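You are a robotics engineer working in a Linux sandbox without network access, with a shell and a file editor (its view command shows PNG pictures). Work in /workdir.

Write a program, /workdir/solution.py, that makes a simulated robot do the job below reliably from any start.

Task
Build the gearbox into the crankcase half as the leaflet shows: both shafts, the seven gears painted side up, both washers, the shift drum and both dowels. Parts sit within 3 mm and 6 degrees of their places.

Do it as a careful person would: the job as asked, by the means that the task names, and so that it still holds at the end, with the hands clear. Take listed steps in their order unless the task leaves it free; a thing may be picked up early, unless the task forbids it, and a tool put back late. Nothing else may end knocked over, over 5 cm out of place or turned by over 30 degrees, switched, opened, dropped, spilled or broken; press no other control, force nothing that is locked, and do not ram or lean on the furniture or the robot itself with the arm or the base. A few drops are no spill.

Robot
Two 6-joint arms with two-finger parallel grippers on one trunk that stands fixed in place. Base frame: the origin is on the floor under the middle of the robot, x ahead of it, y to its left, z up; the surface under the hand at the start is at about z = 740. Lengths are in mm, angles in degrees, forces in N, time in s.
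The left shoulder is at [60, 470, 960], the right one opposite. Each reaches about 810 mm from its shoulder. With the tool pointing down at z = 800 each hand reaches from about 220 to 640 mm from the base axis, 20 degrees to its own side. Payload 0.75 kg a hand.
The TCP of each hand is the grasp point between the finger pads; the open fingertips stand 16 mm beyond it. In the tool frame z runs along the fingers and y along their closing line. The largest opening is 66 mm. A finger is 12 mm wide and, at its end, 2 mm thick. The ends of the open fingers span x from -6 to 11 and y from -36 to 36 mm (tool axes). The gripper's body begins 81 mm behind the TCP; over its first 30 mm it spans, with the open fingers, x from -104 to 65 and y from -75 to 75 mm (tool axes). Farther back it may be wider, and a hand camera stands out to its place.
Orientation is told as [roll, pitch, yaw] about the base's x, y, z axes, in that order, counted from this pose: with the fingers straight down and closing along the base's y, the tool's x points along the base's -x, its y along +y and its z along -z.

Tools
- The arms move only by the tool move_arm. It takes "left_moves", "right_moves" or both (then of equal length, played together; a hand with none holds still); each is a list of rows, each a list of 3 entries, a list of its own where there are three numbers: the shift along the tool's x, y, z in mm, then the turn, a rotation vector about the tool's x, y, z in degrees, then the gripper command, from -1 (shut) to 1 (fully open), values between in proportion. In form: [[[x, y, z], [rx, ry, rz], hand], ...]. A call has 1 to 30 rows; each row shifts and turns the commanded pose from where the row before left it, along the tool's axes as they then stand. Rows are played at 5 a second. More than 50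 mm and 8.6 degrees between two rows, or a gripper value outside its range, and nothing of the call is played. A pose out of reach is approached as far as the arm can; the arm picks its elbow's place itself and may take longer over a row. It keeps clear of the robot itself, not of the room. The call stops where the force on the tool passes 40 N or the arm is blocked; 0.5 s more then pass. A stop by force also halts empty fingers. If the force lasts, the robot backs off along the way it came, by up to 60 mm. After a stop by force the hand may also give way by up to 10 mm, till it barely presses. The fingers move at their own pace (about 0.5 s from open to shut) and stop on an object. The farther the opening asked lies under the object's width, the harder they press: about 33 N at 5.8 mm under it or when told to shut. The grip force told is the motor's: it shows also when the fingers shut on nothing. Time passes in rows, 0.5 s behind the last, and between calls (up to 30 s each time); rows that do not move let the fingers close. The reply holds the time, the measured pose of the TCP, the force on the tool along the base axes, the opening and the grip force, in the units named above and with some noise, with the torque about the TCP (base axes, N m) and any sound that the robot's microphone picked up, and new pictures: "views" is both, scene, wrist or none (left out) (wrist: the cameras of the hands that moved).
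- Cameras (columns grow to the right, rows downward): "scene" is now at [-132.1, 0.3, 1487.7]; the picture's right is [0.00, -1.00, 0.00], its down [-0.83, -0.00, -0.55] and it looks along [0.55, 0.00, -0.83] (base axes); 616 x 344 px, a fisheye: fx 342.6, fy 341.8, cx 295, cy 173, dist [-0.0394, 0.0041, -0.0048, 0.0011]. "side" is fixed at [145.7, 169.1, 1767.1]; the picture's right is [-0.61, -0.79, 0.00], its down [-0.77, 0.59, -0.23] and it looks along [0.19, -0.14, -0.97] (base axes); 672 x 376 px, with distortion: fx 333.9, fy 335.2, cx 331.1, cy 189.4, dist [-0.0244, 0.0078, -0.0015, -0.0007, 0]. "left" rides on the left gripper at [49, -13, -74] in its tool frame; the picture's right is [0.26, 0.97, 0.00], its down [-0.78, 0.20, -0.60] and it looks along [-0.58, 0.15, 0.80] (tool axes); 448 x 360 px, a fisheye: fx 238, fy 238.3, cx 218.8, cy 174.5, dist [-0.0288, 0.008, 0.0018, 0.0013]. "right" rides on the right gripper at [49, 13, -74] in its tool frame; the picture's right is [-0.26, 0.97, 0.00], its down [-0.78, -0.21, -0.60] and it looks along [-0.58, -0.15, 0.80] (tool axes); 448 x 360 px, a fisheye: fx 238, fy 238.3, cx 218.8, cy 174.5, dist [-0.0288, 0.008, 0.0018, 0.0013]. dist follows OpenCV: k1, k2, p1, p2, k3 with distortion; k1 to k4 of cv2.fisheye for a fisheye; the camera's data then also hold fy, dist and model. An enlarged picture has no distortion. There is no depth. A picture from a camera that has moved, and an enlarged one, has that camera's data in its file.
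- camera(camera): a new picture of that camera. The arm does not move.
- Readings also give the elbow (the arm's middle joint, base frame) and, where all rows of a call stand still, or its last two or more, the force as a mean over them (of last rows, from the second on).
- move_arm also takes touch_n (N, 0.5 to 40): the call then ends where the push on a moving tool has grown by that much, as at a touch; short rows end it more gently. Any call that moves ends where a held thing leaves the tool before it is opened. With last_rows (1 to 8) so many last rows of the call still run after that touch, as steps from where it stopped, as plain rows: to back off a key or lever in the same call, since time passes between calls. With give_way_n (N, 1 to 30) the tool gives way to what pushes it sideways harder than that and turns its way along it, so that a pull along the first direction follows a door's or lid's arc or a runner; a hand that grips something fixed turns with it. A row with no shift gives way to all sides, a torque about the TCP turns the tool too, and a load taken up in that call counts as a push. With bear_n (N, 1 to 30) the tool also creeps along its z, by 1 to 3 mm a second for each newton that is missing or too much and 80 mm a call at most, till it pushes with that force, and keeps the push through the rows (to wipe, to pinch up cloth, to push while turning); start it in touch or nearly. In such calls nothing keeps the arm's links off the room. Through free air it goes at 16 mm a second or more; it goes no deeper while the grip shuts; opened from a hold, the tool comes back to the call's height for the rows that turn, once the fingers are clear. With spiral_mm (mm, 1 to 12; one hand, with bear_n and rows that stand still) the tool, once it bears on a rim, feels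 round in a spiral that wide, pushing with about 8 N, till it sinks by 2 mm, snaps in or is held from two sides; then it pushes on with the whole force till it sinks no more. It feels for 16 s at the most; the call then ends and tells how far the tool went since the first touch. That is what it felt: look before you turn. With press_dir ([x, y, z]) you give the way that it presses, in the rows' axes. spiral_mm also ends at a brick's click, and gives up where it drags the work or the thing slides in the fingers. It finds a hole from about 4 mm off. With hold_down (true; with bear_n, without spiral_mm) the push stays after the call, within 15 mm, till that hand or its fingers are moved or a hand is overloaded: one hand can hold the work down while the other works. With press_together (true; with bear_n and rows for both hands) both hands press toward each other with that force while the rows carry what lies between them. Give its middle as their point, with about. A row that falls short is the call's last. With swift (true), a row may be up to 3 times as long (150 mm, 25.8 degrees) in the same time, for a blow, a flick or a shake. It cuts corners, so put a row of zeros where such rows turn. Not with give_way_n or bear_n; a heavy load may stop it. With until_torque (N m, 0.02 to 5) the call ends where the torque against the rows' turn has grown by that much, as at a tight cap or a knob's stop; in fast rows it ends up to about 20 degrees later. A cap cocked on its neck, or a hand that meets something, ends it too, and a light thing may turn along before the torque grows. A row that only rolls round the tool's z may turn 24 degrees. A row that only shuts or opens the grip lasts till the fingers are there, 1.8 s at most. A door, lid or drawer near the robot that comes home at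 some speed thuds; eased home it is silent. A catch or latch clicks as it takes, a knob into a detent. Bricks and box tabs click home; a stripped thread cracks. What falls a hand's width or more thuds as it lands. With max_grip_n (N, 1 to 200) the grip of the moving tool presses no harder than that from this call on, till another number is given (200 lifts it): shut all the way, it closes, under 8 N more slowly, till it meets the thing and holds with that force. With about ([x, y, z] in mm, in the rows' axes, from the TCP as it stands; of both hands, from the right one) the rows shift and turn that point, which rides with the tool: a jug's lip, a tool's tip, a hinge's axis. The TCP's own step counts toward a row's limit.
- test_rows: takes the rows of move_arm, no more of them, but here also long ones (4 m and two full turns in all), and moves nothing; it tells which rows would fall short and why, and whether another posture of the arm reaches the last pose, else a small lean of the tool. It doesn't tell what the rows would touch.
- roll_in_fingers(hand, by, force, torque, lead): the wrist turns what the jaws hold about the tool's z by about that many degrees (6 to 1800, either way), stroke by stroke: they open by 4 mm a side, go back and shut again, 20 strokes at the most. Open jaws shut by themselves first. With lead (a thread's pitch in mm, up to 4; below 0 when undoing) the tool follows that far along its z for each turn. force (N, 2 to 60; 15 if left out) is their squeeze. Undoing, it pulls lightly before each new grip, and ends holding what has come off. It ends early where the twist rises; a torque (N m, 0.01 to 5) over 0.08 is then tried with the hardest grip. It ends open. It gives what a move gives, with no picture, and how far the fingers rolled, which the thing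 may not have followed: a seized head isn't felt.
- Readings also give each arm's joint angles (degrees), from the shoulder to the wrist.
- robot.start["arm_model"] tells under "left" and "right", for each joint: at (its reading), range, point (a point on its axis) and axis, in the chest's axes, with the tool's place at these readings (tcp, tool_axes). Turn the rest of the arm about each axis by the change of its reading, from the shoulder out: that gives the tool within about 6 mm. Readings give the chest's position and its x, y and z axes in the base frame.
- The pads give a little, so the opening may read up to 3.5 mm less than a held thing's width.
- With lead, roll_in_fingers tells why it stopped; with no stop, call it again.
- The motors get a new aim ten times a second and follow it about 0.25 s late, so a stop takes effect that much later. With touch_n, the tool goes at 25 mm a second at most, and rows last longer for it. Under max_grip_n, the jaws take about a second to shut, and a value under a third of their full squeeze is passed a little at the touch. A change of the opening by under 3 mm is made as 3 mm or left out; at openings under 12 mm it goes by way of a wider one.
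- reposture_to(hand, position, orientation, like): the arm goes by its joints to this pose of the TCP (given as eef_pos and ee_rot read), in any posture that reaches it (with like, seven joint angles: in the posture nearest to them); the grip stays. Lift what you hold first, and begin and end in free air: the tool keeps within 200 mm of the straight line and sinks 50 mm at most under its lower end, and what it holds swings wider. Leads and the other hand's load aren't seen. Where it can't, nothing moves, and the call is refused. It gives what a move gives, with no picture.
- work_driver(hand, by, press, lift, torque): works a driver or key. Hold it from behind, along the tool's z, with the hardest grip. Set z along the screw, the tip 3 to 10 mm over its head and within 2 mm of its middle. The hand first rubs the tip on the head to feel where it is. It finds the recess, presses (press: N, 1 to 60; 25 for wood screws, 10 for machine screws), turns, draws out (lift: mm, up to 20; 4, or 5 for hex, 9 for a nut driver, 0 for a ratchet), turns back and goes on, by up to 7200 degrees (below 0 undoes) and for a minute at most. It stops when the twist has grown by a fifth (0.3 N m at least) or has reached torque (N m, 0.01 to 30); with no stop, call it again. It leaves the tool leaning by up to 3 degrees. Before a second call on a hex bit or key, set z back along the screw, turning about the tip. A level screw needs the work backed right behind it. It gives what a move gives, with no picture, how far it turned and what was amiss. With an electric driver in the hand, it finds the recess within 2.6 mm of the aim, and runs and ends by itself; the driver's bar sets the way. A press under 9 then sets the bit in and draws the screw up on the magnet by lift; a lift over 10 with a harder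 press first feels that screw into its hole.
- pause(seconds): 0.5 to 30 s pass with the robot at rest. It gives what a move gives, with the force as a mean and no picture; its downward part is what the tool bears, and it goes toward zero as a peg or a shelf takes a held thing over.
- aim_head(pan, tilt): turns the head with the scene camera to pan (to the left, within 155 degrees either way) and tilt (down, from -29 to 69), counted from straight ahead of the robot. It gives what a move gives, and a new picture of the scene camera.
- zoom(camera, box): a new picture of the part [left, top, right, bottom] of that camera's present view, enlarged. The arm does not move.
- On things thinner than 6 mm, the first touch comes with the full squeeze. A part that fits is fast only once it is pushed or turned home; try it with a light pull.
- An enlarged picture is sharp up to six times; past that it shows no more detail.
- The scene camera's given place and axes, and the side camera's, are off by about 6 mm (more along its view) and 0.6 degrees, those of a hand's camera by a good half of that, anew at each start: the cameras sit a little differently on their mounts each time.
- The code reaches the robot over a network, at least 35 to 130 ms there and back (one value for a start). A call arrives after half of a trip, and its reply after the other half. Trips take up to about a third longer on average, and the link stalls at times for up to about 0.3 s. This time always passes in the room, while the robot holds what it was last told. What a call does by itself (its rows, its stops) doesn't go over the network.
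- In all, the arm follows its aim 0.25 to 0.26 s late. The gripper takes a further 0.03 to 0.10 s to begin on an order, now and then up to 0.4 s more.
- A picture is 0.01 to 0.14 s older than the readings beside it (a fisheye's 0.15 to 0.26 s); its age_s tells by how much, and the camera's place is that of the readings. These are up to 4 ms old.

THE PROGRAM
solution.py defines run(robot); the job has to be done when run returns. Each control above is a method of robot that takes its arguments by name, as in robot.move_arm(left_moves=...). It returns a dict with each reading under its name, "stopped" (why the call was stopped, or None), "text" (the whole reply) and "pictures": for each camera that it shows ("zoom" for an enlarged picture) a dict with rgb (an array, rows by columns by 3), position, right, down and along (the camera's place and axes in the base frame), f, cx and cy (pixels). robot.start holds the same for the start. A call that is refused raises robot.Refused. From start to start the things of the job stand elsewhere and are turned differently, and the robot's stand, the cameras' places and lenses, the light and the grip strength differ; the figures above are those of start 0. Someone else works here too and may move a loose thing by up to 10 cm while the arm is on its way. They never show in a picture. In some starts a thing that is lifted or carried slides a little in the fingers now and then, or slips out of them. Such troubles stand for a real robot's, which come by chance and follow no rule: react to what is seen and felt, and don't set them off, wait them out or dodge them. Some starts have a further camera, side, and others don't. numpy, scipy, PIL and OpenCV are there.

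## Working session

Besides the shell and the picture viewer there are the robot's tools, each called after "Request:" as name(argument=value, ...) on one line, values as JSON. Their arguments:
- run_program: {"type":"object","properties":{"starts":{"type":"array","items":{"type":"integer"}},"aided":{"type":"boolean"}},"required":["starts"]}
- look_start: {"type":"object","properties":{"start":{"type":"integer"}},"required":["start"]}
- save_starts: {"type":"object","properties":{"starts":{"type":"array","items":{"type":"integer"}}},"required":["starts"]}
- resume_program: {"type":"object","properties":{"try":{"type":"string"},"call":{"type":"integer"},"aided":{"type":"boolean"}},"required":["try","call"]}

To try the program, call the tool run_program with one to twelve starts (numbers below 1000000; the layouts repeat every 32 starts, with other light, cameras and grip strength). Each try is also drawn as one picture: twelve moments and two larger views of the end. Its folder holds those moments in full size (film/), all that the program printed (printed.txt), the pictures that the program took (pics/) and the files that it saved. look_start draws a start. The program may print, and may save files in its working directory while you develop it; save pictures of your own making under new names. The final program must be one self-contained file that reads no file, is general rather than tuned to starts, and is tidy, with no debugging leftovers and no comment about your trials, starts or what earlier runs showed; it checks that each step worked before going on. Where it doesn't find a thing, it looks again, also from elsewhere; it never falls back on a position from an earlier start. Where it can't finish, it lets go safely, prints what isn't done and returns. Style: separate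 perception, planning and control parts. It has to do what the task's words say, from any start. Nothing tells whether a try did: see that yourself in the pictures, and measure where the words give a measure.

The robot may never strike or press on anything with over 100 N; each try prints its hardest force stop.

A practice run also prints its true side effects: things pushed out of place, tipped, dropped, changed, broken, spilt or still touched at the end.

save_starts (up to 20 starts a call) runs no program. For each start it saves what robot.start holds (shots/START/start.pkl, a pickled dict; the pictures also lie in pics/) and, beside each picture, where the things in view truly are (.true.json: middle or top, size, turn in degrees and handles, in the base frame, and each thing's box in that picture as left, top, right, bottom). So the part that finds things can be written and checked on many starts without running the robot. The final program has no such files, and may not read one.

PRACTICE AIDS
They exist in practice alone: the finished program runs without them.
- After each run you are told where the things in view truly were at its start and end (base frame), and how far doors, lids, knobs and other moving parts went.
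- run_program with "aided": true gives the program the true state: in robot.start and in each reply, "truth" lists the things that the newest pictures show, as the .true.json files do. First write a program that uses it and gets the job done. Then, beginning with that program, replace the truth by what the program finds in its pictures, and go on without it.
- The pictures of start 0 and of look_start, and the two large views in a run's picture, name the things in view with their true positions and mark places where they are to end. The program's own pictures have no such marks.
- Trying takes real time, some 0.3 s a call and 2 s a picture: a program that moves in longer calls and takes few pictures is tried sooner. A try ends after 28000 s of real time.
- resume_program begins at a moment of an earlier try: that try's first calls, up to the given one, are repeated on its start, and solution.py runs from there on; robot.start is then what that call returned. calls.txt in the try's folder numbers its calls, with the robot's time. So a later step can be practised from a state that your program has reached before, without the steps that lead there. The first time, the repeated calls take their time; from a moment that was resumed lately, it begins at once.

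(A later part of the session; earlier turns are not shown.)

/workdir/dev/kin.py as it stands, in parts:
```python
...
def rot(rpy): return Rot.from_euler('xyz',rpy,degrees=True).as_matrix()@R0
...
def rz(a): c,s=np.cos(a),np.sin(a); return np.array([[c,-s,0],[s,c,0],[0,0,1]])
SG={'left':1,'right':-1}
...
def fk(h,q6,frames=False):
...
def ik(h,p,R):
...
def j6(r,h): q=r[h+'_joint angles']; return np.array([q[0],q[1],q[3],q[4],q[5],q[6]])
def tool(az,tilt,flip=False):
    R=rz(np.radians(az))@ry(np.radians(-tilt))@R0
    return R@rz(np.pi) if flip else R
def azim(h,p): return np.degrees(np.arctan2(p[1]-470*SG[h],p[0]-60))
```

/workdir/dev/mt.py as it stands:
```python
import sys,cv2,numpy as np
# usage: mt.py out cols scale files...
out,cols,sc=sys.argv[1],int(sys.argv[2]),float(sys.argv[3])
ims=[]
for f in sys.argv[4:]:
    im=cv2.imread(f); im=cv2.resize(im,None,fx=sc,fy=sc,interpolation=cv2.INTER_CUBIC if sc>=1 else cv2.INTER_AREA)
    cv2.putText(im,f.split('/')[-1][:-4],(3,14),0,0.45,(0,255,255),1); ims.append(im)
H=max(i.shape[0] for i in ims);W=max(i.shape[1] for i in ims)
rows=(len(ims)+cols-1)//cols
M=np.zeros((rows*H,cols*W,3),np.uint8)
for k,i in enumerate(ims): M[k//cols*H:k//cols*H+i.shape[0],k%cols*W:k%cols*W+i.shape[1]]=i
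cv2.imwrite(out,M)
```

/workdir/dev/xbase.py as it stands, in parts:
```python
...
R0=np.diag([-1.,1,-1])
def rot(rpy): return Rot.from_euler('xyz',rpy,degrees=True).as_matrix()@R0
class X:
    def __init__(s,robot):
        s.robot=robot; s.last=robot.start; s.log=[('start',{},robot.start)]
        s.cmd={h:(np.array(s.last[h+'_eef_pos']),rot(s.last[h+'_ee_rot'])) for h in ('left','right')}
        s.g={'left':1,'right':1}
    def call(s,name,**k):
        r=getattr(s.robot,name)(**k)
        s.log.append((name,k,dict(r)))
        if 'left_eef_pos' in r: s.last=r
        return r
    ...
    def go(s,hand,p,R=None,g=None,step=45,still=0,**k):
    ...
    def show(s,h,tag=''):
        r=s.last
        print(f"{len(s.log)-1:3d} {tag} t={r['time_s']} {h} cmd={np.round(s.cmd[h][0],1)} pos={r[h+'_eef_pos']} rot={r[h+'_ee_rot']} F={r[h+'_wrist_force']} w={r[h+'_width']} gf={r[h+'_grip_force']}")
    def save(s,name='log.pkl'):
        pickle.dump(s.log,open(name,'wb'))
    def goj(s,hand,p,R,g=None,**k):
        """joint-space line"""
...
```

View /workdir/view/a.png

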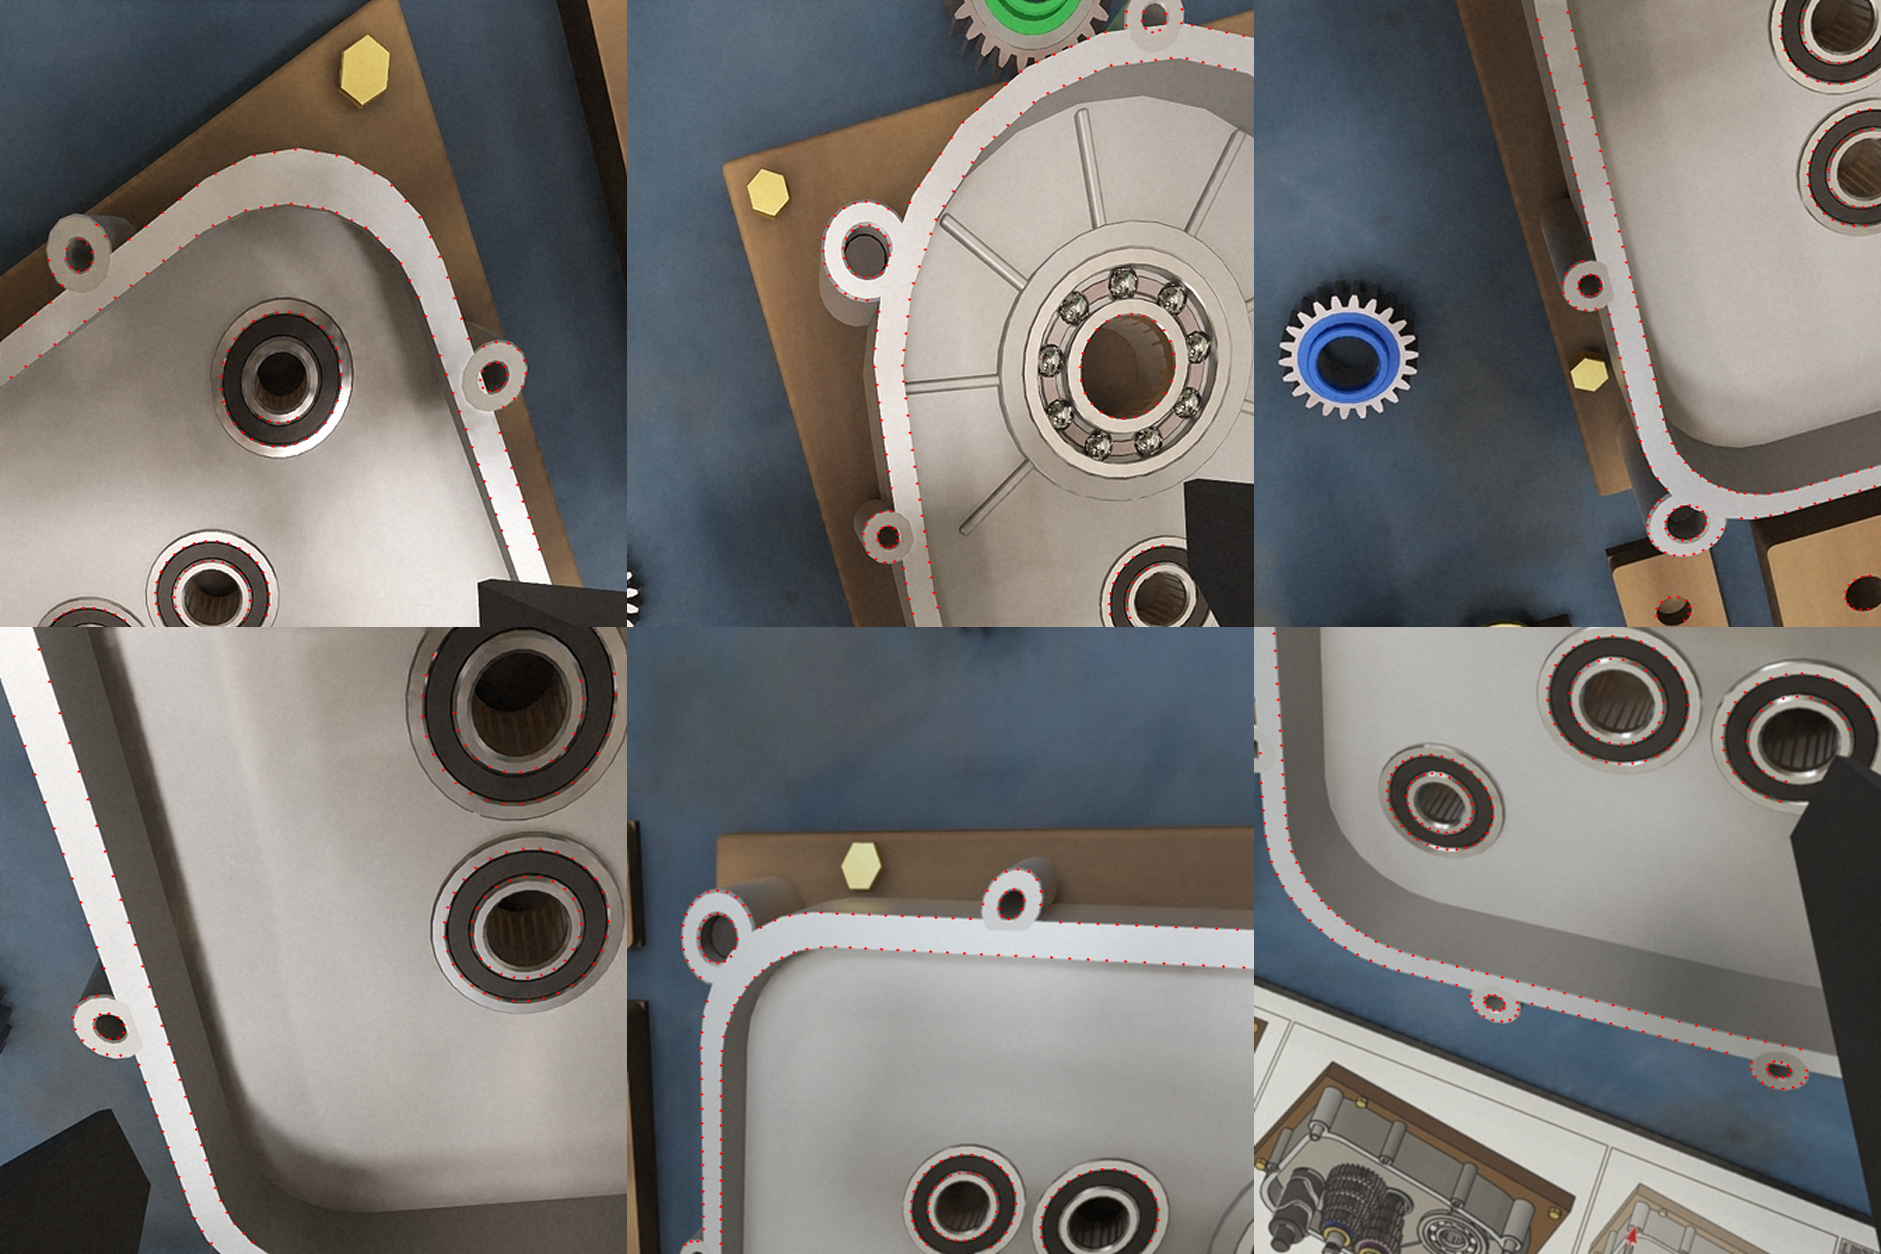

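```bash
cd /workdir; cat > dev/t5.py <<'E'
import sys; sys.path.insert(0,'dev')
from ba import *
from scipy.optimize import least_squares
np.set_printoptions(linewidth=200,suppress=True,precision=2)
groups,keys,x,A,base,T,B,tag,rim,inw=pickle.load(open('dev/ba1.pkl','rb'))
def skew(v): return np.array([[0,-v[2],v[1]],[v[2],0,-v[0]],[-v[1],v[0],0]])
D=np.pi/180
def feats(h,v,model):
    q=j6(v.r,h); p,R,ax,pt=fk(h,q,True); c=v.p0
    Jq=np.array([np.r_[np.cross(ax[i],c-pt[i])*D,ax[i]] for i in range(6)]).T
    cols={}
    cols['mp']=np.vstack([R,np.zeros((3,3))]); cols['mr']=np.vstack([np.zeros((3,3)),R])
    cols['off']=Jq[:,:5]
    # gravity torque proxies
    E,W=pt[2],pt[4]; S=pt[0]
    ms=[((S+E)/2,0.8,2),((E+W)/2,0.9,4),(W+R[:,2]*70,0.5,5),(W+R[:,2]*100-R[:,0]*15,0.5,6)]
    tau=np.array([sum(ax[i]@np.cross(cp-pt[i],[0,0,-9.81*m])/1000 for cp,m,k in ms if i<k) for i in range(6)])
    cols['sag']=(Jq*tau)[:,1:]
    cols['sgn']=(Jq*np.tanh(tau/0.02))[:,3:]
    cols['base']=np.hstack([np.vstack([np.eye(3),np.zeros((3,3))]),np.vstack([-skew(c-S)*D,np.eye(3)])[:,:2]])
    cols['len']=np.array([np.r_[(E-S)/306,0,0,0],np.r_[(W-E)/300,0,0,0]]).T
    cols['gain']=Jq*np.radians(q)
    cols['sin']=Jq*np.sin(np.radians(q)); cols['cos']=Jq*np.cos(np.radians(q))
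    F=np.r_[np.array(v.r[h+'_wrist_force']),v.r[h+'_torque']]
    Jt=np.array([np.r_[np.cross(ax[i],p-pt[i])/1000,ax[i]] for i in range(6)]); tf=Jt@F
    cols['fr']=Jq*tf
    return [cols[m] for m in model],tau,tf
for model in (['mp','mr'],['mp','mr','off'],['mp','mr','off','sag'],['mp','mr','off','sag','base'],['mp','mr','off','sag','base','len'],['mp','mr','off','sag','base','fr'],['mp','mr','off','sag','base','sgn'],['mp','mr','off','sag','base','gain'],['mp','mr','off','sag','base','sin','cos']):
  print(model)
  for run in('005_start0','005_start32'):
    for h in('right','left'):
        Vs=[g[0] for g in groups if g[0].run==run and g[0].name==h]
        Y=np.array([np.r_[v.p-v.p0,np.degrees(Rot.from_matrix(v.R@v.R0.T).as_rotvec())] for v in Vs])
        F=np.array([np.hstack(feats(h,v,model)[0]) for v in Vs]); W=np.array([1,1,1,4,4,4.])/0.3
        M=(F*W[:,None]).reshape(-1,F.shape[2]); y=(Y*W).ravel()
        th=np.linalg.solve(M.T@M+np.eye(M.shape[1])*0.05,M.T@y); r=Y-F@th
        print('  ',run,h,'rms',r.std(0), th if len(model) in(3,4,5) else '')
E
python3 dev/t5.py
```

```text
['mp', 'mr']Traceback (most recent call last):
  File "/workdir/dev/t5.py", line 34, in <module>
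    F=np.array([np.hstack(feats(h,v,model)[0]) for v in Vs]); W=np.array([1,1,1,4,4,4.])/0.3
                          ~~~~~^^^^^^^^^^^
  File "/workdir/dev/t5.py", line 9, in feats
    q=j6(v.r,h); p,R,ax,pt=fk(h,q,True); c=v.p0
  File "/workdir/dev/kin.py", line 29, in j6
    def j6(r,h): q=r[h+'_joint angles']; return np.array([q[0],q[1],q[3],q[4],q[5],q[6]])
                   ~^^^^^^^^^^^^^^^^^^^
KeyError: 'right_joint angles'
```

```bash
cd /workdir; python3 - <<'E'
import pickle
L=pickle.load(open('runs/005_start0/log.pkl','rb'))
for i in (6,7,8,9): print(L[i][0],list(L[i][2].keys())[:8],L[i][2]['text'][:200] if i>7 else '')
E
python3 - <<'E'
s=open('/workdir/dev/t5.py').read()
s=s.replace("def skew","LG={f:pickle.load(open(f'runs/{f}/log.pkl','rb')) for f in('005_start0','005_start32')}\nfor g in groups: g[0].r=LG[g[0].run][g[0].i-1][2]\ndef skew",1)
open('/workdir/dev/t5.py','w').write(s)
E
python3 dev/t5.py
```

```text
move_arm ['stopped', 'text', 'time_s', 'left_eef_pos', 'left_ee_rot', 'left_wrist_force', 'left_torque', 'left_width'] 
pause ['stopped', 'text', 'time_s', 'left_eef_pos', 'left_ee_rot', 'left_wrist_force', 'left_mean force', 'left_torque'] 
camera ['stopped', 'text', 'taken', 'truth', 'pictures'] taken
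zoom ['stopped', 'text', '1.97 times; it has an f, cx and cy of its own', 'truth', 'pictures'] 1.97 times; it has an f, cx and cy of its own
['mp', 'mr']
   005_start0 right rms [1.92 1.37 1.41 0.65 0.77 0.87] 
   005_start0 left rms [1.2  0.7  0.97 0.47 0.44 0.41] 
   005_start32 right rms [1.59 1.07 1.35 0.69 0.79 0.88] 
   005_start32 left rms [1.08 0.68 0.85 0.46 0.46 0.4 ] 
['mp', 'mr', 'off']
   005_start0 right rms [0.58 0.39 0.45 0.1  0.1  0.07] [-0.18  2.42 -1.59  0.11 -0.73  3.71  1.04  0.78 -0.79 -2.89 -0.2 ]
   005_start0 left rms [0.32 0.31 0.28 0.06 0.07 0.05] [ 0.15 -4.69  2.04 -0.23 -0.13 -1.26 -0.61  0.19 -0.44  2.    0.41]
   005_start32 right rms [0.46 0.41 0.33 0.07 0.1  0.06] [-1.02  3.4  -0.39 -0.03 -0.07  3.32  0.92  0.59 -0.53 -2.9  -0.21]
   005_start32 left rms [0.45 0.44 0.42 0.08 0.1  0.07] [-3.41 -2.86  3.66 -0.39  0.22 -1.33 -0.45  0.06 -0.19  1.93  0.25]
['mp', 'mr', 'off', 'sag']
   005_start0 right rms [0.59 0.35 0.25 0.06 0.11 0.07] [-0.13  2.4  -1.84  0.11 -0.72  3.71  1.04  1.1  -0.43 -2.89 -0.24 -0.03 -0.09 -0.42  0.1   0.01]
   005_start0 left rms [0.31 0.3  0.21 0.07 0.07 0.05] [ 0.15 -4.71  2.18 -0.23 -0.12 -1.25 -0.61  0.06 -0.75  2.    0.41  0.01  0.08 -0.08  0.01  0.34]
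   005_start32 right rms [0.48 0.38 0.21 0.06 0.1  0.06] [-0.99  3.38 -0.56 -0.02 -0.07  3.32  0.92  0.82 -0.24 -2.9  -0.23 -0.02 -0.08 -0.22  0.04  0.16]
   005_start32 left rms [0.44 0.42 0.31 0.09 0.1  0.06] [-3.45 -2.91  3.93 -0.37  0.22 -1.33 -0.45 -0.13 -0.72  1.94  0.31  0.02  0.13  0.14 -0.16 -0.65]
['mp', 'mr', 'off', 'sag', 'base']
   005_start0 right rms [0.33 0.2  0.17 0.05 0.08 0.04] [ 0.    2.06  0.11  0.11 -0.75  3.49  0.84  0.35  0.29 -2.72 -0.4  -0.01 -0.1  -0.07  0.14 -0.03 -0.14  2.46  0.96 -0.12 -0.09]
   005_start0 left rms [0.29 0.25 0.2  0.06 0.07 0.05] [ 0.14 -4.74  1.84 -0.22 -0.11 -1.23 -0.62  0.07 -0.91  2.05  0.51  0.01  0.04 -0.28  0.01  0.58 -0.52  0.73 -0.36  0.21  0.1 ]
   005_start32 right rms [0.36 0.24 0.21 0.05 0.08 0.04] [-0.95  3.39  0.92 -0.02 -0.09  3.33  0.95  0.07  0.1  -2.76 -0.37 -0.01 -0.05 -0.2   0.08 -0.38  1.07  0.48  1.23 -0.39  0.1 ]
   005_start32 left rms [0.39 0.27 0.27 0.08 0.1  0.05] [-3.47 -2.8   3.13 -0.39  0.26 -1.17 -0.59  0.31 -0.8   2.05  0.56  0.02  0.02  0.01 -0.1  -0.08 -1.66  0.44 -1.52 -0.1  -0.16]
['mp', 'mr', 'off', 'sag', 'base', 'len']
   005_start0 right rms [0.32 0.19 0.18 0.05 0.08 0.04] 
   005_start0 left rms [0.27 0.24 0.2  0.06 0.07 0.05] 
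   005_start32 right rms [0.35 0.24 0.21 0.05 0.08 0.04] 
   005_start32 left rms [0.37 0.26 0.27 0.08 0.1  0.05] 
['mp', 'mr', 'off', 'sag', 'base', 'fr']
   005_start0 right rms [0.31 0.2  0.16 0.05 0.08 0.04] 
   005_start0 left rms [0.21 0.28 0.2  0.06 0.07 0.06] 
   005_start32 right rms [0.36 0.23 0.21 0.05 0.08 0.04] 
   005_start32 left rms [0.35 0.27 0.26 0.08 0.1  0.05] 
['mp', 'mr', 'off', 'sag', 'base', 'sgn']
   005_start0 right rms [0.32 0.19 0.17 0.05 0.08 0.04] 
   005_start0 left rms [0.29 0.26 0.2  0.06 0.07 0.05] 
   005_start32 right rms [0.35 0.24 0.21 0.05 0.08 0.04] 
   005_start32 left rms [0.39 0.28 0.27 0.08 0.1  0.05] 
['mp', 'mr', 'off', 'sag', 'base', 'gain']
   005_start0 right rms [0.32 0.19 0.18 0.05 0.08 0.03] 
   005_start0 left rms [0.27 0.24 0.2  0.06 0.07 0.05] 
   005_start32 right rms [0.34 0.24 0.22 0.05 0.08 0.04] 
   005_start32 left rms [0.36 0.25 0.25 0.08 0.1  0.05] 
['mp', 'mr', 'off', 'sag', 'base', 'sin', 'cos']
   005_start0 right rms [0.31 0.19 0.17 0.05 0.08 0.03] 
   005_start0 left rms [0.26 0.24 0.2  0.06 0.07 0.05] 
   005_start32 right rms [0.33 0.23 0.21 0.05 0.08 0.04] 
   005_start32 left rms [0.35 0.26 0.2  0.08 0.1  0.04] 
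```

```bash
cd /workdir; cat > dev/t6.py <<'E'
import sys; sys.path.insert(0,'dev')
from kin import *
import pickle
np.set_printoptions(linewidth=200,suppress=True,precision=2)
for run in('005_start0','005_start32'):
  L=pickle.load(open(f'runs/{run}/log.pkl','rb'))
  s=L[0][2]; cmd={h:[np.array(s[h+'_eef_pos']),rot(s[h+'_ee_rot'])] for h in SG}
  out={h:[] for h in SG}
  for i,(n,k,r) in enumerate(L[1:],1):
    if n=='move_arm':
        h='left' if 'left_moves' in k else 'right'
        for sh,rv,g in k[h+'_moves']:
            qp=ik(h,*cmd[h]); cmd[h][0]=cmd[h][0]+cmd[h][1]@sh; cmd[h][1]=cmd[h][1]@Rot.from_rotvec(np.radians(rv)).as_matrix()
        dq=ik(h,*cmd[h])-qp; q0=ik(h,r[h+'_eef_pos'],rot(r[h+'_ee_rot']))
    if n=='pause':
        q=ik(h,r[h+'_eef_pos'],rot(r[h+'_ee_rot'])); p,R,ax,pt=fk(h,q,True)
        F=np.r_[r[h+'_mean force'],r[h+'_torque']]; Jt=np.array([np.r_[np.cross(ax[i],p-pt[i])/1000,ax[i]] for i in range(6)])
        e=ik(h,*cmd[h])-q; out[h].append((e,Jt@F,dq,q-q0))
  for h in SG:
    e,t,dq,cr=[np.array(a) for a in zip(*out[h])]
    print(run,h)
    for j in range(6):
        k=np.polyfit(t[:,j],e[:,j],1); m=np.abs(dq[:,j])>0.3
        print('  j',j,'deg/Nm',k,'res',(e[:,j]-np.polyval(k,t[:,j])).std().round(2),'lag+',np.percentile(e[m&(dq[:,j]>0),j],[10,50,90]),'lag-',np.percentile(e[m&(dq[:,j]<0),j],[10,50,90]),'creep',np.abs(cr[:,j]).mean().round(2))
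print(L[7][2]['text'])
E
python3 dev/t6.py
```

```text
005_start0 left
  j 0 deg/Nm [-0.11 -0.06] res 0.13 lag+ [-0.05  0.04  0.12] lag- [-0.3  -0.2  -0.08] creep 0.05
  j 1 deg/Nm [ 0.16 -0.49] res 1.04 lag+ [0.49 0.67 0.85] lag- [-1.87 -1.44 -1.24] creep 0.1
  j 2 deg/Nm [-0.11 -0.08] res 0.21 lag+ [0.05 0.25 0.42] lag- [-0.6  -0.4  -0.26] creep 0.21
  j 3 deg/Nm [-0.37  0.11] res 0.27 lag+ [-0.1   0.05  0.54] lag- [-0.12  0.01  0.26] creep 0.08
  j 4 deg/Nm [ 0.   -0.15] res 0.3 lag+ [-0.1   0.04  0.28] lag- [-0.62 -0.2   0.06] creep 0.14
  j 5 deg/Nm [-2.18 -0.14] res 0.3 lag+ [-0.15  0.05  0.27] lag- [-0.49 -0.3  -0.05] creep 0.12
005_start0 right
  j 0 deg/Nm [-0.16 -0.  ] res 0.14 lag+ [0.05 0.13 0.23] lag- [-0.16 -0.13 -0.07] creep 0.03
  j 1 deg/Nm [ 0.4  -0.95] res 0.81 lag+ [-0.09  0.36  0.45] lag- [-1.78 -1.49 -1.33] creep 0.13
  j 2 deg/Nm [-0.04  0.24] res 0.27 lag+ [0.15 0.29 0.57] lag- [-0.28  0.03  0.63] creep 0.24
  j 3 deg/Nm [-0.22  0.17] res 0.41 lag+ [0.03 0.27 0.7 ] lag- [-0.23 -0.14  0.32] creep 0.09
  j 4 deg/Nm [ 0.01 -0.15] res 0.24 lag+ [-0.28 -0.08  0.26] lag- [-0.54 -0.22 -0.04] creep 0.19
  j 5 deg/Nm [-1.71 -0.13] res 0.36 lag+ [-0.53 -0.    0.35] lag- [-0.26 -0.18  0.07] creep 0.19
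005_start32 left
  j 0 deg/Nm [-0.19 -0.06] res 0.14 lag+ [-0.01  0.02  0.2 ] lag- [-0.29 -0.16 -0.01] creep 0.04
  j 1 deg/Nm [ 0.03 -0.37] res 1.1 lag+ [0.26 0.83 0.97] lag- [-1.97 -1.39 -1.14] creep 0.1
  j 2 deg/Nm [-0.09 -0.22] res 0.33 lag+ [-0.25  0.04  0.42] lag- [-0.98 -0.46 -0.04] creep 0.16
  j 3 deg/Nm [-0.67  0.05] res 0.18 lag+ [-0.14 -0.04  0.44] lag- [-0.01  0.09  0.27] creep 0.1
  j 4 deg/Nm [-0.02  0.03] res 0.3 lag+ [-0.05  0.29  0.58] lag- [-0.35 -0.16  0.19] creep 0.14
  j 5 deg/Nm [-1.95 -0.05] res 0.27 lag+ [-0.03  0.13  0.39] lag- [-0.45 -0.16  0.09] creep 0.16
005_start32 right
  j 0 deg/Nm [-0.23 -0.  ] res 0.11 lag+ [0.02 0.11 0.21] lag- [-0.18 -0.12 -0.01] creep 0.05
  j 1 deg/Nm [ 0.27 -0.82] res 0.95 lag+ [0.03 0.37 0.66] lag- [-1.89 -1.52 -1.28] creep 0.1
  j 2 deg/Nm [-0.1   0.07] res 0.43 lag+ [-0.01  0.27  0.68] lag- [-0.97 -0.12  0.39] creep 0.19
  j 3 deg/Nm [-1.17  0.38] res 0.36 lag+ [0.26 0.44 0.91] lag- [-0.11  0.15  0.72] creep 0.09
  j 4 deg/Nm [ 0.05 -0.09] res 0.3 lag+ [-0.27 -0.09  0.37] lag- [-0.51 -0.13 -0.03] creep 0.16
  j 5 deg/Nm [ 4.34 -0.29] res 0.4 lag+ [-0.7   0.04  0.28] lag- [-0.87 -0.22  0.24] creep 0.16
time_s: 11.5
left_eef_pos: [250.8, 419.2, 998.2]
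left_ee_rot: [-0.6, 0.1, -14.8]
left_wrist_force: [4.3, -1.1, 0.0]
left_mean force: [4.71, -1.21, 0.22]
left_torque: [-0.02, -0.01, 0.04]
left_width: 66.0
left_grip_force: 0.0
left_joint angles: [14.3, -29.9, 0.0, 129.8, 0.6, 80.2, -0.6]
left_elbow: [-34.8, 494.1, 1250.0]
right_eef_pos: [436.7, -83.1, 930.2]
right_ee_rot: [-5.6, 0.9, 167.5]
right_wrist_force: [-7.2, -8.3, -1.0]
right_mean force: [-8.73, -9.04, -1.07]
right_torque: [-0.14, 0.14, -0.02]
right_width: 66.0
right_grip_force: 0.1
right_joint angles: [44.9, 35.9, 0.0, 61.5, 2.3, 77.3, -123.0]
right_elbow: [219.1, -312.0, 1168.0]
chest position: [-0.1, 0.1, 960.0]
chest axes: [[1.0, 0.0, 0.0], [0.0, 1.0, 0.0], [0.0, 0.0, 1.0]]
head pan, tilt: [0.0, 55.0]
```

```bash
cd /workdir; python3 - <<'E'
s=open('dev/xbase.py').read()
s=s.replace('''        print(f"{len(s.log)-1:3d}''','''        print(file=LOGF,*[f"{len(s.log)-1:3d}''').replace('''gf={r[h+'_grip_force']}")''','''gf={r[h+'_grip_force']}"]); LOGF.flush()''').replace("class X:","LOGF=open('trace.txt','w')\nclass X:")
s=s.replace("s.log.append((name,k,dict(r)))","s.log.append((name,k,dict(r,cmd=dict(s.cmd),last={a:b for a,b in s.last.items() if a not in('pictures','truth','arm_model')})))")
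open('dev/xbase.py','w').write(s)
E
cat > dev/exp3.py <<'E'
def run(robot):
    x=X(robot)
    T={t['name']:np.array(t['centre']) for t in robot.start['truth']}
    C=T['main shaft']*[1,1,0]+[-85,189,782]
    park={'left':[250,420,1000],'right':[250,-420,1000]}
    for h in park: x.goj(h,park[h],tool(azim(h,park[h]),0))
    x.call('aim_head',pan=0,tilt=50)
    h='right'
    p=C+[0,-20,150]; R=tool(azim(h,p),20); x.goj(h,p,R)
    p=C+[0,-20,100]; x.go(h,p,R)
    for i in range(6): x.call('pause',seconds=0.5); x.show(h,'pause')
    x.call('pause',seconds=5); x.show(h,'pause5')
    for d in ([1,0,0],[0,1,0],[0,0,2]):
        for sg in (1,-1,1):
            for i in range(8):
                p=p+np.array(d)*sg; x.go(h,p,R)
    for i in range(6): x.call('pause',seconds=0.5); x.show(h,'pause')
    for d in ([0.3,0,0],[0,0.3,0]):
        for sg in (1,-1):
            for i in range(8):
                p=p+np.array(d)*sg; x.go(h,p,R)
    x.go(h,p+[0,0,60],R)
    for i in range(16):
        x.go(h,p+[0,0,55-5*i],R)
    x.go(h,p+[0,0,60],R)
    # finger views
    for h in ('right','left'):
        p=C+[-20,20*SG[h],110]; R=tool(azim(h,p),15); x.goj(h,p,R)
        for g in (1,0.4,-0.2,-0.7,-1):
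            x.go(h,p,R,g=g,still=4)
            x.call('camera',camera=h)
            x.call('zoom',camera=h,box=[120,80,330,260])
        x.go(h,p,R,g=1,still=4)
        if h=='right':
            for yaw in (0,90,-90,45):
                p=np.array([330,-50,930.]); x.goj(h,p,rot([0,-35,0])@rz(np.radians(yaw)))
                x.call('zoom',camera='scene',box=[265,85,385,205])
                x.call('zoom',camera='side',box=[290,90,450,250])
        x.goj(h,park[h],tool(azim(h,park[h]),0))
    x.save()
E
cat dev/kin.py dev/xbase.py dev/exp3.py > solution.py
```

```text
(no output)
```

Request:
run_program(starts=[0], aided=true)

```text
start 0: the program crashed; ended at 137 s after 160 calls; force stops 0; side effects: none; picture: runs/006_start0/film.png
truly, at the start (base frame, mm): main shaft middle [500.0, -205.0, 803.0], turned 90.0 degrees; countershaft middle [450.0, -255.0, 795.0], turned 90.0 degrees; red marked gear middle [456.0, 224.0, 748.0], turned 156.0 degrees; yellow marked gear middle [637.0, 203.0, 748.0], turned -73.0 degrees; green marked gear middle [419.0, 149.0, 748.0], turned -180.0 degrees; blue marked gear middle [269.0, -80.0, 748.0], turned -63.0 degrees; white marked gear middle [239.0, 162.0, 748.0], turned 0.0 degrees; orange marked gear middle [247.0, 27.0, 748.0], turned -61.0 degrees; purple marked gear middle [302.0, 195.0, 748.0], turned 158.0 degrees; thrust washer middle [282.0, -200.0, 748.0], turned 90.0 degrees; case dowel middle [282.0, -336.0, 750.0], turned 117.0 degrees; thrust washer middle [264.0, -293.0, 741.0], turned 56.0 degrees; case dowel middle [366.0, -306.0, 750.0], turned 103.0 degrees; shift drum middle [232.0, -195.0, 785.0], turned 158.0 degrees; yellow bullet plug middle [324.0, -386.0, 746.0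], turned 0.0 degrees; red bullet plug middle [252.0, -386.0, 746.0], turned 0.0 degrees
truly, at the end (base frame, mm): main shaft middle [500.0, -205.0, 803.0], turned 90.0 degrees; countershaft middle [450.0, -255.0, 795.0], turned 90.0 degrees; red marked gear middle [456.0, 224.0, 748.0], turned 156.0 degrees; yellow marked gear middle [637.0, 203.0, 748.0], turned -73.0 degrees; green marked gear middle [419.0, 149.0, 748.0], turned -180.0 degrees; blue marked gear middle [269.0, -80.0, 748.0], turned -63.0 degrees; white marked gear middle [239.0, 162.0, 748.0], turned 0.0 degrees; orange marked gear middle [247.0, 27.0, 748.0], turned -61.0 degrees; purple marked gear middle [302.0, 195.0, 748.0], turned 158.0 degrees; thrust washer middle [282.0, -200.0, 748.0], turned 90.0 degrees; case dowel middle [282.0, -336.0, 750.0], turned 117.0 degrees; thrust washer middle [264.0, -293.0, 741.0], turned 56.0 degrees; case dowel middle [366.0, -306.0, 750.0], turned 103.0 degrees; shift drum middle [232.0, -195.0, 785.0], turned 158.0 degrees; gearbox leaflet middle [689.0, -88.0, 873.0], turned -97.0 degrees; yellow bullet plug middle [324.0, -386.0, 746.0], turned 0.0 degrees
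Traceback (most recent call last):
  File "solution.py", line 131, in run
    p=np.array([330,-50,930.]); x.goj(h,p,rot([0,-35,0])@rz(np.radians(yaw)))
                                ~~~~~^^^^^^^^^^^^^^^^^^^^^^^^^^^^^^^^^^^^^^^^
  File "solution.py", line 81, in goj
    assert qb is not None and qb[2]>17 and qb[4]<124 and abs(qb[5])<173 and qb[1]<69,qb
           ^^^^^^^^^^^^^^^^^^^^^^^^^^^^^^^^^^^^^^^^^^^^^^^^^^^^^^^^^^^^^^^^^^^^^^^^^
AssertionError: [ 69.68871278  23.09662389  90.27505782 -38.63614013  59.4881214
 177.77286719]
```

```bash
cd /workdir; d=$(ls -d runs/* | tail -1); python3 - <<E
import re,numpy as np
for l in open('$d/trace.txt').read().split('\n')[3:142]:
    m=re.match(r'\s*(\d+) (\w+) t=(\S+) \w+ cmd=\[(.*?)\] pos=\[(.*?)\] rot=\[(.*?)\] F=\[(.*?)\]',l)
    c=np.array(m[4].split(),float);p=np.array(eval(m[5]))
    o=np.array([415,-36,882])
    print(m[2][0],*np.round(c-o,1),'|',*np.round(p-o,1),'|',m[6].replace(',',''),'|',*[round(v) for v in eval(m[7])])
E
```

```text
g 0.0 0.0 0.0 | 2.1 0.6 7.7 | 0.0 -20.5 50.6 | 2 1 3
p 0.0 0.0 0.0 | 1.9 0.4 7.0 | 0.0 -20.5 50.6 | 1 1 3
p 0.0 0.0 0.0 | 1.7 0.3 6.6 | 0.0 -20.5 50.6 | 1 0 3
p 0.0 0.0 0.0 | 1.6 0.3 6.3 | 0.0 -20.5 50.6 | 0 1 3
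p 0.0 0.0 0.0 | 1.5 0.2 6.0 | 0.0 -20.4 50.6 | 0 0 3
p 0.0 0.0 0.0 | 1.8 0.0 5.7 | 0.0 -20.4 50.6 | 0 -1 3
p 0.0 0.0 0.0 | 1.7 0.0 5.4 | 0.0 -20.4 50.6 | 0 0 3
p 0.0 0.0 0.0 | 1.1 -0.1 4.2 | 0.0 -20.3 50.6 | -1 -1 2
g 1.0 0.0 0.0 | 1.1 -0.1 4.0 | 0.0 -20.2 50.6 | -2 -2 1
g 2.0 0.0 0.0 | 1.1 -0.1 3.9 | 0.0 -20.2 50.6 | -4 -4 1
g 3.0 0.0 0.0 | 1.6 -0.5 3.1 | 0.0 -20.2 50.6 | -7 -7 0
g 4.0 0.0 0.0 | 1.8 -0.3 2.3 | 0.0 -20.1 50.6 | -7 -9 -1
g 5.0 0.0 0.0 | 3.3 -0.7 2.1 | -0.1 -20.1 50.6 | -8 -9 -2
g 6.0 0.0 0.0 | 4.2 -0.2 2.5 | -0.1 -20.1 50.6 | -8 -9 0
g 7.0 0.0 0.0 | 5.6 -0.9 2.0 | -0.1 -20.1 50.7 | -8 -9 -1
g 8.0 0.0 0.0 | 6.0 -0.6 2.5 | -0.1 -20.1 50.7 | -8 -9 0
g 7.0 0.0 0.0 | 6.0 -0.4 1.9 | -0.1 -20.1 50.7 | -6 -7 0
g 6.0 0.0 0.0 | 6.1 -0.3 2.0 | -0.1 -20.1 50.7 | -4 -4 0
g 5.0 0.0 0.0 | 6.1 -0.3 1.9 | -0.1 -20.1 50.7 | -1 -1 1
g 4.0 0.0 0.0 | 5.0 -0.1 1.5 | 0.0 -20.0 50.6 | 3 3 2
g 3.0 0.0 0.0 | 4.2 -0.6 -0.2 | 0.0 -19.9 50.6 | 4 4 1
g 2.0 0.0 0.0 | 3.4 -0.2 -0.7 | 0.0 -19.8 50.5 | 4 4 2
g 1.0 0.0 0.0 | 2.3 -0.8 -2.4 | 0.0 -19.6 50.5 | 4 4 2
g 0.0 0.0 0.0 | 1.8 -0.8 -2.8 | 0.0 -19.6 50.6 | 4 5 1
g 1.0 0.0 0.0 | 1.6 -1.0 -3.0 | 0.0 -19.6 50.6 | 5 5 3
g 2.0 0.0 0.0 | 1.5 -1.0 -3.0 | 0.0 -19.6 50.6 | 2 1 0
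g 3.0 0.0 0.0 | 1.5 -1.0 -3.0 | 0.0 -19.6 50.6 | -1 -2 -1
g 4.0 0.0 0.0 | 1.6 -1.0 -2.9 | 0.0 -19.6 50.6 | -4 -4 0
g 5.0 0.0 0.0 | 2.7 -1.1 -2.5 | 0.0 -19.6 50.6 | -6 -6 -2
g 6.0 0.0 0.0 | 3.6 -1.3 -2.0 | 0.0 -19.7 50.6 | -7 -8 -1
g 7.0 0.0 0.0 | 5.3 -0.3 1.1 | -0.1 -20.0 50.7 | -8 -9 0
g 8.0 0.0 0.0 | 5.7 -0.3 1.3 | -0.1 -20.0 50.7 | -8 -9 -1
g 8.0 1.0 0.0 | 5.8 -0.2 1.3 | -0.1 -20.0 50.7 | -8 -10 0
g 8.0 2.0 0.0 | 6.9 1.0 1.9 | -0.1 -20.1 50.7 | -8 -9 -1
g 8.0 3.0 0.0 | 7.3 1.5 2.5 | -0.1 -20.1 50.7 | -7 -10 -1
g 8.0 4.0 0.0 | 8.0 2.2 2.3 | -0.1 -20.1 50.7 | -8 -10 -1
g 8.0 5.0 0.0 | 8.3 2.8 2.7 | -0.1 -20.2 50.7 | -8 -10 0
g 8.0 6.0 0.0 | 8.8 3.5 2.3 | -0.1 -20.2 50.6 | -7 -10 -1
g 8.0 7.0 0.0 | 8.2 4.8 2.3 | 0.0 -20.2 50.6 | -8 -10 0
g 8.0 8.0 0.0 | 9.0 6.0 2.5 | 0.0 -20.2 50.6 | -7 -10 0
g 8.0 7.0 0.0 | 9.1 6.2 2.5 | 0.0 -20.2 50.6 | -1 -3 1
g 8.0 6.0 0.0 | 9.0 6.2 2.3 | 0.0 -20.2 50.6 | 2 1 3
g 8.0 5.0 0.0 | 8.6 5.7 1.6 | 0.0 -20.1 50.6 | 4 4 2
g 8.0 4.0 0.0 | 8.5 5.6 1.4 | 0.0 -20.1 50.6 | 3 3 2
g 8.0 3.0 0.0 | 7.5 3.8 -1.9 | 0.0 -19.7 50.6 | 4 5 2
g 8.0 2.0 0.0 | 7.8 3.3 -2.2 | 0.0 -19.6 50.6 | 4 6 2
g 8.0 1.0 0.0 | 7.0 1.5 -5.0 | 0.0 -19.4 50.6 | 6 8 2
g 8.0 0.0 0.0 | 7.1 0.8 -5.9 | -0.1 -19.3 50.7 | 5 8 1
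g 8.0 1.0 0.0 | 7.1 0.7 -5.9 | -0.1 -19.3 50.7 | -2 -1 -1
g 8.0 2.0 0.0 | 7.2 0.8 -5.8 | -0.1 -19.3 50.7 | -2 -1 -1
g 8.0 3.0 0.0 | 7.2 0.8 -5.7 | -0.1 -19.3 50.7 | -2 -2 -1
g 8.0 4.0 0.0 | 7.9 1.6 -3.9 | -0.1 -19.5 50.7 | -5 -8 -2
g 8.0 5.0 0.0 | 8.0 1.8 -3.6 | -0.1 -19.6 50.7 | -6 -7 0
g 8.0 6.0 0.0 | 7.8 3.0 -2.6 | 0.0 -19.7 50.6 | -6 -8 -1
g 8.0 7.0 0.0 | 7.9 4.7 -0.5 | 0.0 -19.9 50.6 | -6 -9 -1
g 8.0 8.0 0.0 | 8.6 5.8 1.6 | 0.0 -20.1 50.6 | -9 -10 0
g 8.0 8.0 2.0 | 8.1 5.9 1.5 | 0.0 -19.9 50.6 | -6 -9 0
g 8.0 8.0 4.0 | 7.8 5.6 1.7 | 0.0 -19.7 50.6 | -6 -8 -2
g 8.0 8.0 6.0 | 7.6 5.4 1.7 | 0.0 -19.6 50.6 | -5 -6 0
g 8.0 8.0 8.0 | 7.6 5.1 2.7 | 0.0 -19.5 50.6 | -5 -7 -3
g 8.0 8.0 10.0 | 7.3 4.9 3.1 | 0.0 -19.3 50.6 | -4 -5 -2
g 8.0 8.0 12.0 | 7.5 5.4 4.9 | 0.0 -19.3 50.6 | -5 -6 -2
g 8.0 8.0 14.0 | 7.3 5.1 5.4 | 0.0 -19.1 50.6 | -4 -5 -4
g 8.0 8.0 16.0 | 7.3 5.2 6.9 | 0.0 -19.0 50.6 | -4 -5 -2
g 8.0 8.0 14.0 | 7.4 5.3 7.2 | 0.0 -19.0 50.6 | -3 -3 -1
g 8.0 8.0 12.0 | 7.8 6.1 7.5 | 0.0 -19.3 50.6 | 2 2 1
g 8.0 8.0 10.0 | 8.5 7.1 7.7 | 0.0 -19.7 50.6 | 3 4 2
g 8.0 8.0 8.0 | 8.8 7.5 7.8 | 0.0 -19.8 50.6 | 3 3 1
g 8.0 8.0 6.0 | 9.4 8.0 8.0 | 0.0 -20.1 50.6 | 3 3 4
g 8.0 8.0 4.0 | 9.3 8.2 7.4 | 0.0 -20.2 50.6 | 3 2 3
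g 8.0 8.0 2.0 | 9.5 8.4 7.0 | 0.0 -20.3 50.6 | 2 2 3
g 8.0 8.0 0.0 | 10.1 8.8 6.3 | 0.0 -20.5 50.6 | 2 2 3
g 8.0 8.0 2.0 | 9.2 8.2 5.0 | 0.0 -20.4 50.6 | -2 -3 0
g 8.0 8.0 4.0 | 8.8 7.7 4.7 | 0.0 -20.2 50.6 | 0 -1 1
g 8.0 8.0 6.0 | 8.3 7.1 4.4 | 0.0 -19.9 50.6 | -2 -2 -1
g 8.0 8.0 8.0 | 7.8 6.2 3.8 | 0.0 -19.6 50.6 | -3 -4 -2
g 8.0 8.0 10.0 | 7.8 6.0 5.2 | 0.0 -19.4 50.6 | -6 -7 -2
g 8.0 8.0 12.0 | 7.4 6.2 5.8 | 0.0 -19.3 50.6 | -5 -6 -3
g 8.0 8.0 14.0 | 7.2 5.9 6.0 | 0.0 -19.1 50.6 | -3 -6 -3
g 8.0 8.0 16.0 | 6.7 5.1 5.9 | 0.0 -18.9 50.6 | -4 -4 -3
p 8.0 8.0 16.0 | 6.8 5.3 6.3 | 0.0 -18.9 50.6 | -3 -4 -4
p 8.0 8.0 16.0 | 7.0 5.6 6.6 | 0.0 -19.0 50.6 | -3 -4 -2
p 8.0 8.0 16.0 | 7.2 5.8 7.0 | 0.0 -19.0 50.6 | -2 -3 -3
p 8.0 8.0 16.0 | 7.4 6.0 7.2 | 0.0 -19.1 50.6 | -2 -2 -3
p 8.0 8.0 16.0 | 7.4 6.1 7.5 | 0.0 -19.1 50.6 | -1 -3 -3
p 8.0 8.0 16.0 | 7.5 6.2 7.7 | 0.0 -19.1 50.6 | -1 -2 -2
g 8.3 8.0 16.0 | 7.5 6.2 7.9 | 0.0 -19.1 50.6 | -1 -2 -2
g 8.6 8.0 16.0 | 7.5 6.2 8.1 | 0.0 -19.2 50.6 | -3 -3 -3
g 8.9 8.0 16.0 | 7.7 6.3 8.7 | 0.0 -19.2 50.6 | -5 -6 -3
g 9.2 8.0 16.0 | 7.9 6.4 9.1 | 0.0 -19.2 50.6 | -4 -5 -3
g 9.5 8.0 16.0 | 7.8 6.7 9.3 | 0.0 -19.2 50.6 | -4 -5 -3
g 9.8 8.0 16.0 | 7.9 6.8 9.5 | 0.0 -19.3 50.6 | -5 -4 -2
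g 10.1 8.0 16.0 | 8.4 7.0 10.3 | 0.0 -19.4 50.6 | -5 -6 -2
g 10.4 8.0 16.0 | 8.5 7.1 10.5 | 0.0 -19.4 50.6 | -5 -4 -1
g 10.1 8.0 16.0 | 8.6 7.2 10.7 | 0.0 -19.4 50.6 | -5 -6 -1
g 9.8 8.0 16.0 | 8.7 7.2 11.0 | 0.0 -19.4 50.6 | -3 -3 -1
g 9.5 8.0 16.0 | 8.7 7.3 11.1 | 0.0 -19.4 50.6 | -3 -2 -1
g 9.2 8.0 16.0 | 8.8 7.3 11.2 | 0.0 -19.5 50.6 | -2 -2 -2
g 8.9 8.0 16.0 | 8.8 7.3 11.3 | 0.0 -19.5 50.6 | 1 0 -2
g 8.6 8.0 16.0 | 8.8 7.3 11.3 | 0.0 -19.5 50.6 | 0 0 -1
g 8.3 8.0 16.0 | 8.8 7.3 11.4 | 0.0 -19.5 50.6 | 0 -1 -2
g 8.0 8.0 16.0 | 8.8 7.4 11.4 | 0.0 -19.5 50.6 | 3 3 -1
g 8.0 8.3 16.0 | 8.7 7.3 11.4 | 0.0 -19.5 50.6 | 2 2 0
g 8.0 8.6 16.0 | 8.6 7.3 11.3 | 0.0 -19.5 50.6 | 3 2 -1
g 8.0 8.9 16.0 | 8.2 7.6 11.3 | 0.0 -19.5 50.6 | 1 -1 -2
g 8.0 9.2 16.0 | 8.2 7.7 11.4 | 0.0 -19.5 50.6 | 1 -2 -1
g 8.0 9.5 16.0 | 8.2 7.7 11.5 | 0.0 -19.5 50.6 | 1 -1 0
g 8.0 9.8 16.0 | 8.2 7.6 11.4 | 0.0 -19.5 50.6 | -1 -1 -2
g 8.0 10.1 16.0 | 8.2 7.6 11.5 | 0.0 -19.5 50.6 | -3 -5 -1
g 8.0 10.4 16.0 | 8.2 7.7 11.6 | 0.0 -19.5 50.6 | -1 -4 -1
g 8.0 10.1 16.0 | 8.3 7.8 11.8 | 0.0 -19.5 50.6 | -2 -4 -2
g 8.0 9.8 16.0 | 8.3 7.9 11.9 | 0.0 -19.5 50.6 | -3 -4 -1
g 8.0 9.5 16.0 | 8.2 8.1 11.9 | 0.0 -19.5 50.6 | -2 -3 -1
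g 8.0 9.2 16.0 | 8.2 8.2 12.0 | 0.0 -19.5 50.6 | 0 0 -1
g 8.0 8.9 16.0 | 8.2 8.2 12.0 | 0.0 -19.6 50.6 | -1 -1 -1
g 8.0 8.6 16.0 | 8.2 8.2 12.0 | 0.0 -19.6 50.6 | 2 3 1
g 8.0 8.3 16.0 | 8.2 8.1 12.0 | 0.0 -19.5 50.6 | 2 3 0
g 8.0 8.0 16.0 | 8.2 8.1 11.9 | 0.0 -19.5 50.6 | 2 3 0
g 8.0 8.0 76.0 | 7.1 6.2 54.6 | 0.0 -18.0 50.6 | -1 0 -5
g 8.0 8.0 71.0 | 7.4 6.8 55.5 | 0.0 -18.1 50.6 | 4 7 0
g 8.0 8.0 66.0 | 8.5 7.9 54.6 | 0.0 -18.7 50.6 | 9 10 0
g 8.0 8.0 61.0 | 8.3 7.5 51.5 | 0.0 -18.9 50.6 | 8 10 1
g 8.0 8.0 56.0 | 8.8 8.2 49.3 | 0.0 -19.2 50.6 | 6 8 2
g 8.0 8.0 51.0 | 8.5 8.0 45.6 | 0.0 -19.3 50.6 | 6 7 2
g 8.0 8.0 46.0 | 8.5 8.1 43.1 | 0.0 -19.5 50.6 | 4 6 2
g 8.0 8.0 41.0 | 8.5 8.2 40.7 | 0.0 -19.8 50.6 | 3 5 3
g 8.0 8.0 36.0 | 8.2 7.9 37.9 | 0.0 -19.9 50.6 | 3 4 3
g 8.0 8.0 31.0 | 8.5 8.3 35.2 | 0.0 -20.3 50.6 | 2 3 4
g 8.0 8.0 26.0 | 8.5 8.3 32.9 | 0.0 -20.5 50.6 | 1 2 4
g 8.0 8.0 21.0 | 8.9 8.7 28.5 | 0.0 -20.6 50.6 | 1 2 4
g 8.0 8.0 16.0 | 9.0 8.7 23.2 | 0.0 -20.5 50.6 | 2 2 4
g 8.0 8.0 11.0 | 8.6 8.9 17.6 | 0.0 -20.5 50.6 | 2 2 3
g 8.0 8.0 6.0 | 8.8 9.0 13.0 | 0.0 -20.5 50.6 | 1 2 4
g 8.0 8.0 1.0 | 9.2 9.4 8.0 | 0.0 -20.5 50.6 | 1 2 5
g 8.0 8.0 -4.0 | 9.2 9.3 3.0 | 0.0 -20.6 50.6 | 2 3 3
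g 8.0 8.0 76.0 | 8.2 6.9 54.5 | 0.0 -18.0 50.6 | 0 0 -5
g -20.0 0.0 10.0 | -17.8 0.6 9.4 | -0.1 -14.8 52.3 | 4 4 2
g -20.0 0.0 10.0 | -18.4 0.0 7.9 | -0.1 -14.7 52.3 | 4 4 2
g -20.0 0.0 10.0 | -18.5 -0.1 7.7 | -0.2 -14.7 52.3 | 0 0 1
```

```bash
cd /workdir; d=runs/006_start0/pics; ls $d/*.png | tail -14 | tr '\n' ' '; python3 dev/mt.py view/a.png 3 1.3 $(ls $d/*_zoom.png | head -5) $(ls $d/*_right.png | sed -n 2p);  python3 dev/mt.py view/b.png 2 1.3 $(ls $d/*_zoom.png | tail -n +6)
```

```text
runs/006_start0/pics/000_side.png runs/006_start0/pics/003_scene.png runs/006_start0/pics/164_right.png runs/006_start0/pics/165_zoom.png runs/006_start0/pics/167_right.png runs/006_start0/pics/168_zoom.png runs/006_start0/pics/171_right.png runs/006_start0/pics/172_zoom.png runs/006_start0/pics/174_right.png runs/006_start0/pics/175_zoom.png runs/006_start0/pics/177_right.png runs/006_start0/pics/178_zoom.png runs/006_start0/pics/182_zoom.png runs/006_start0/pics/183_zoom.png 
```

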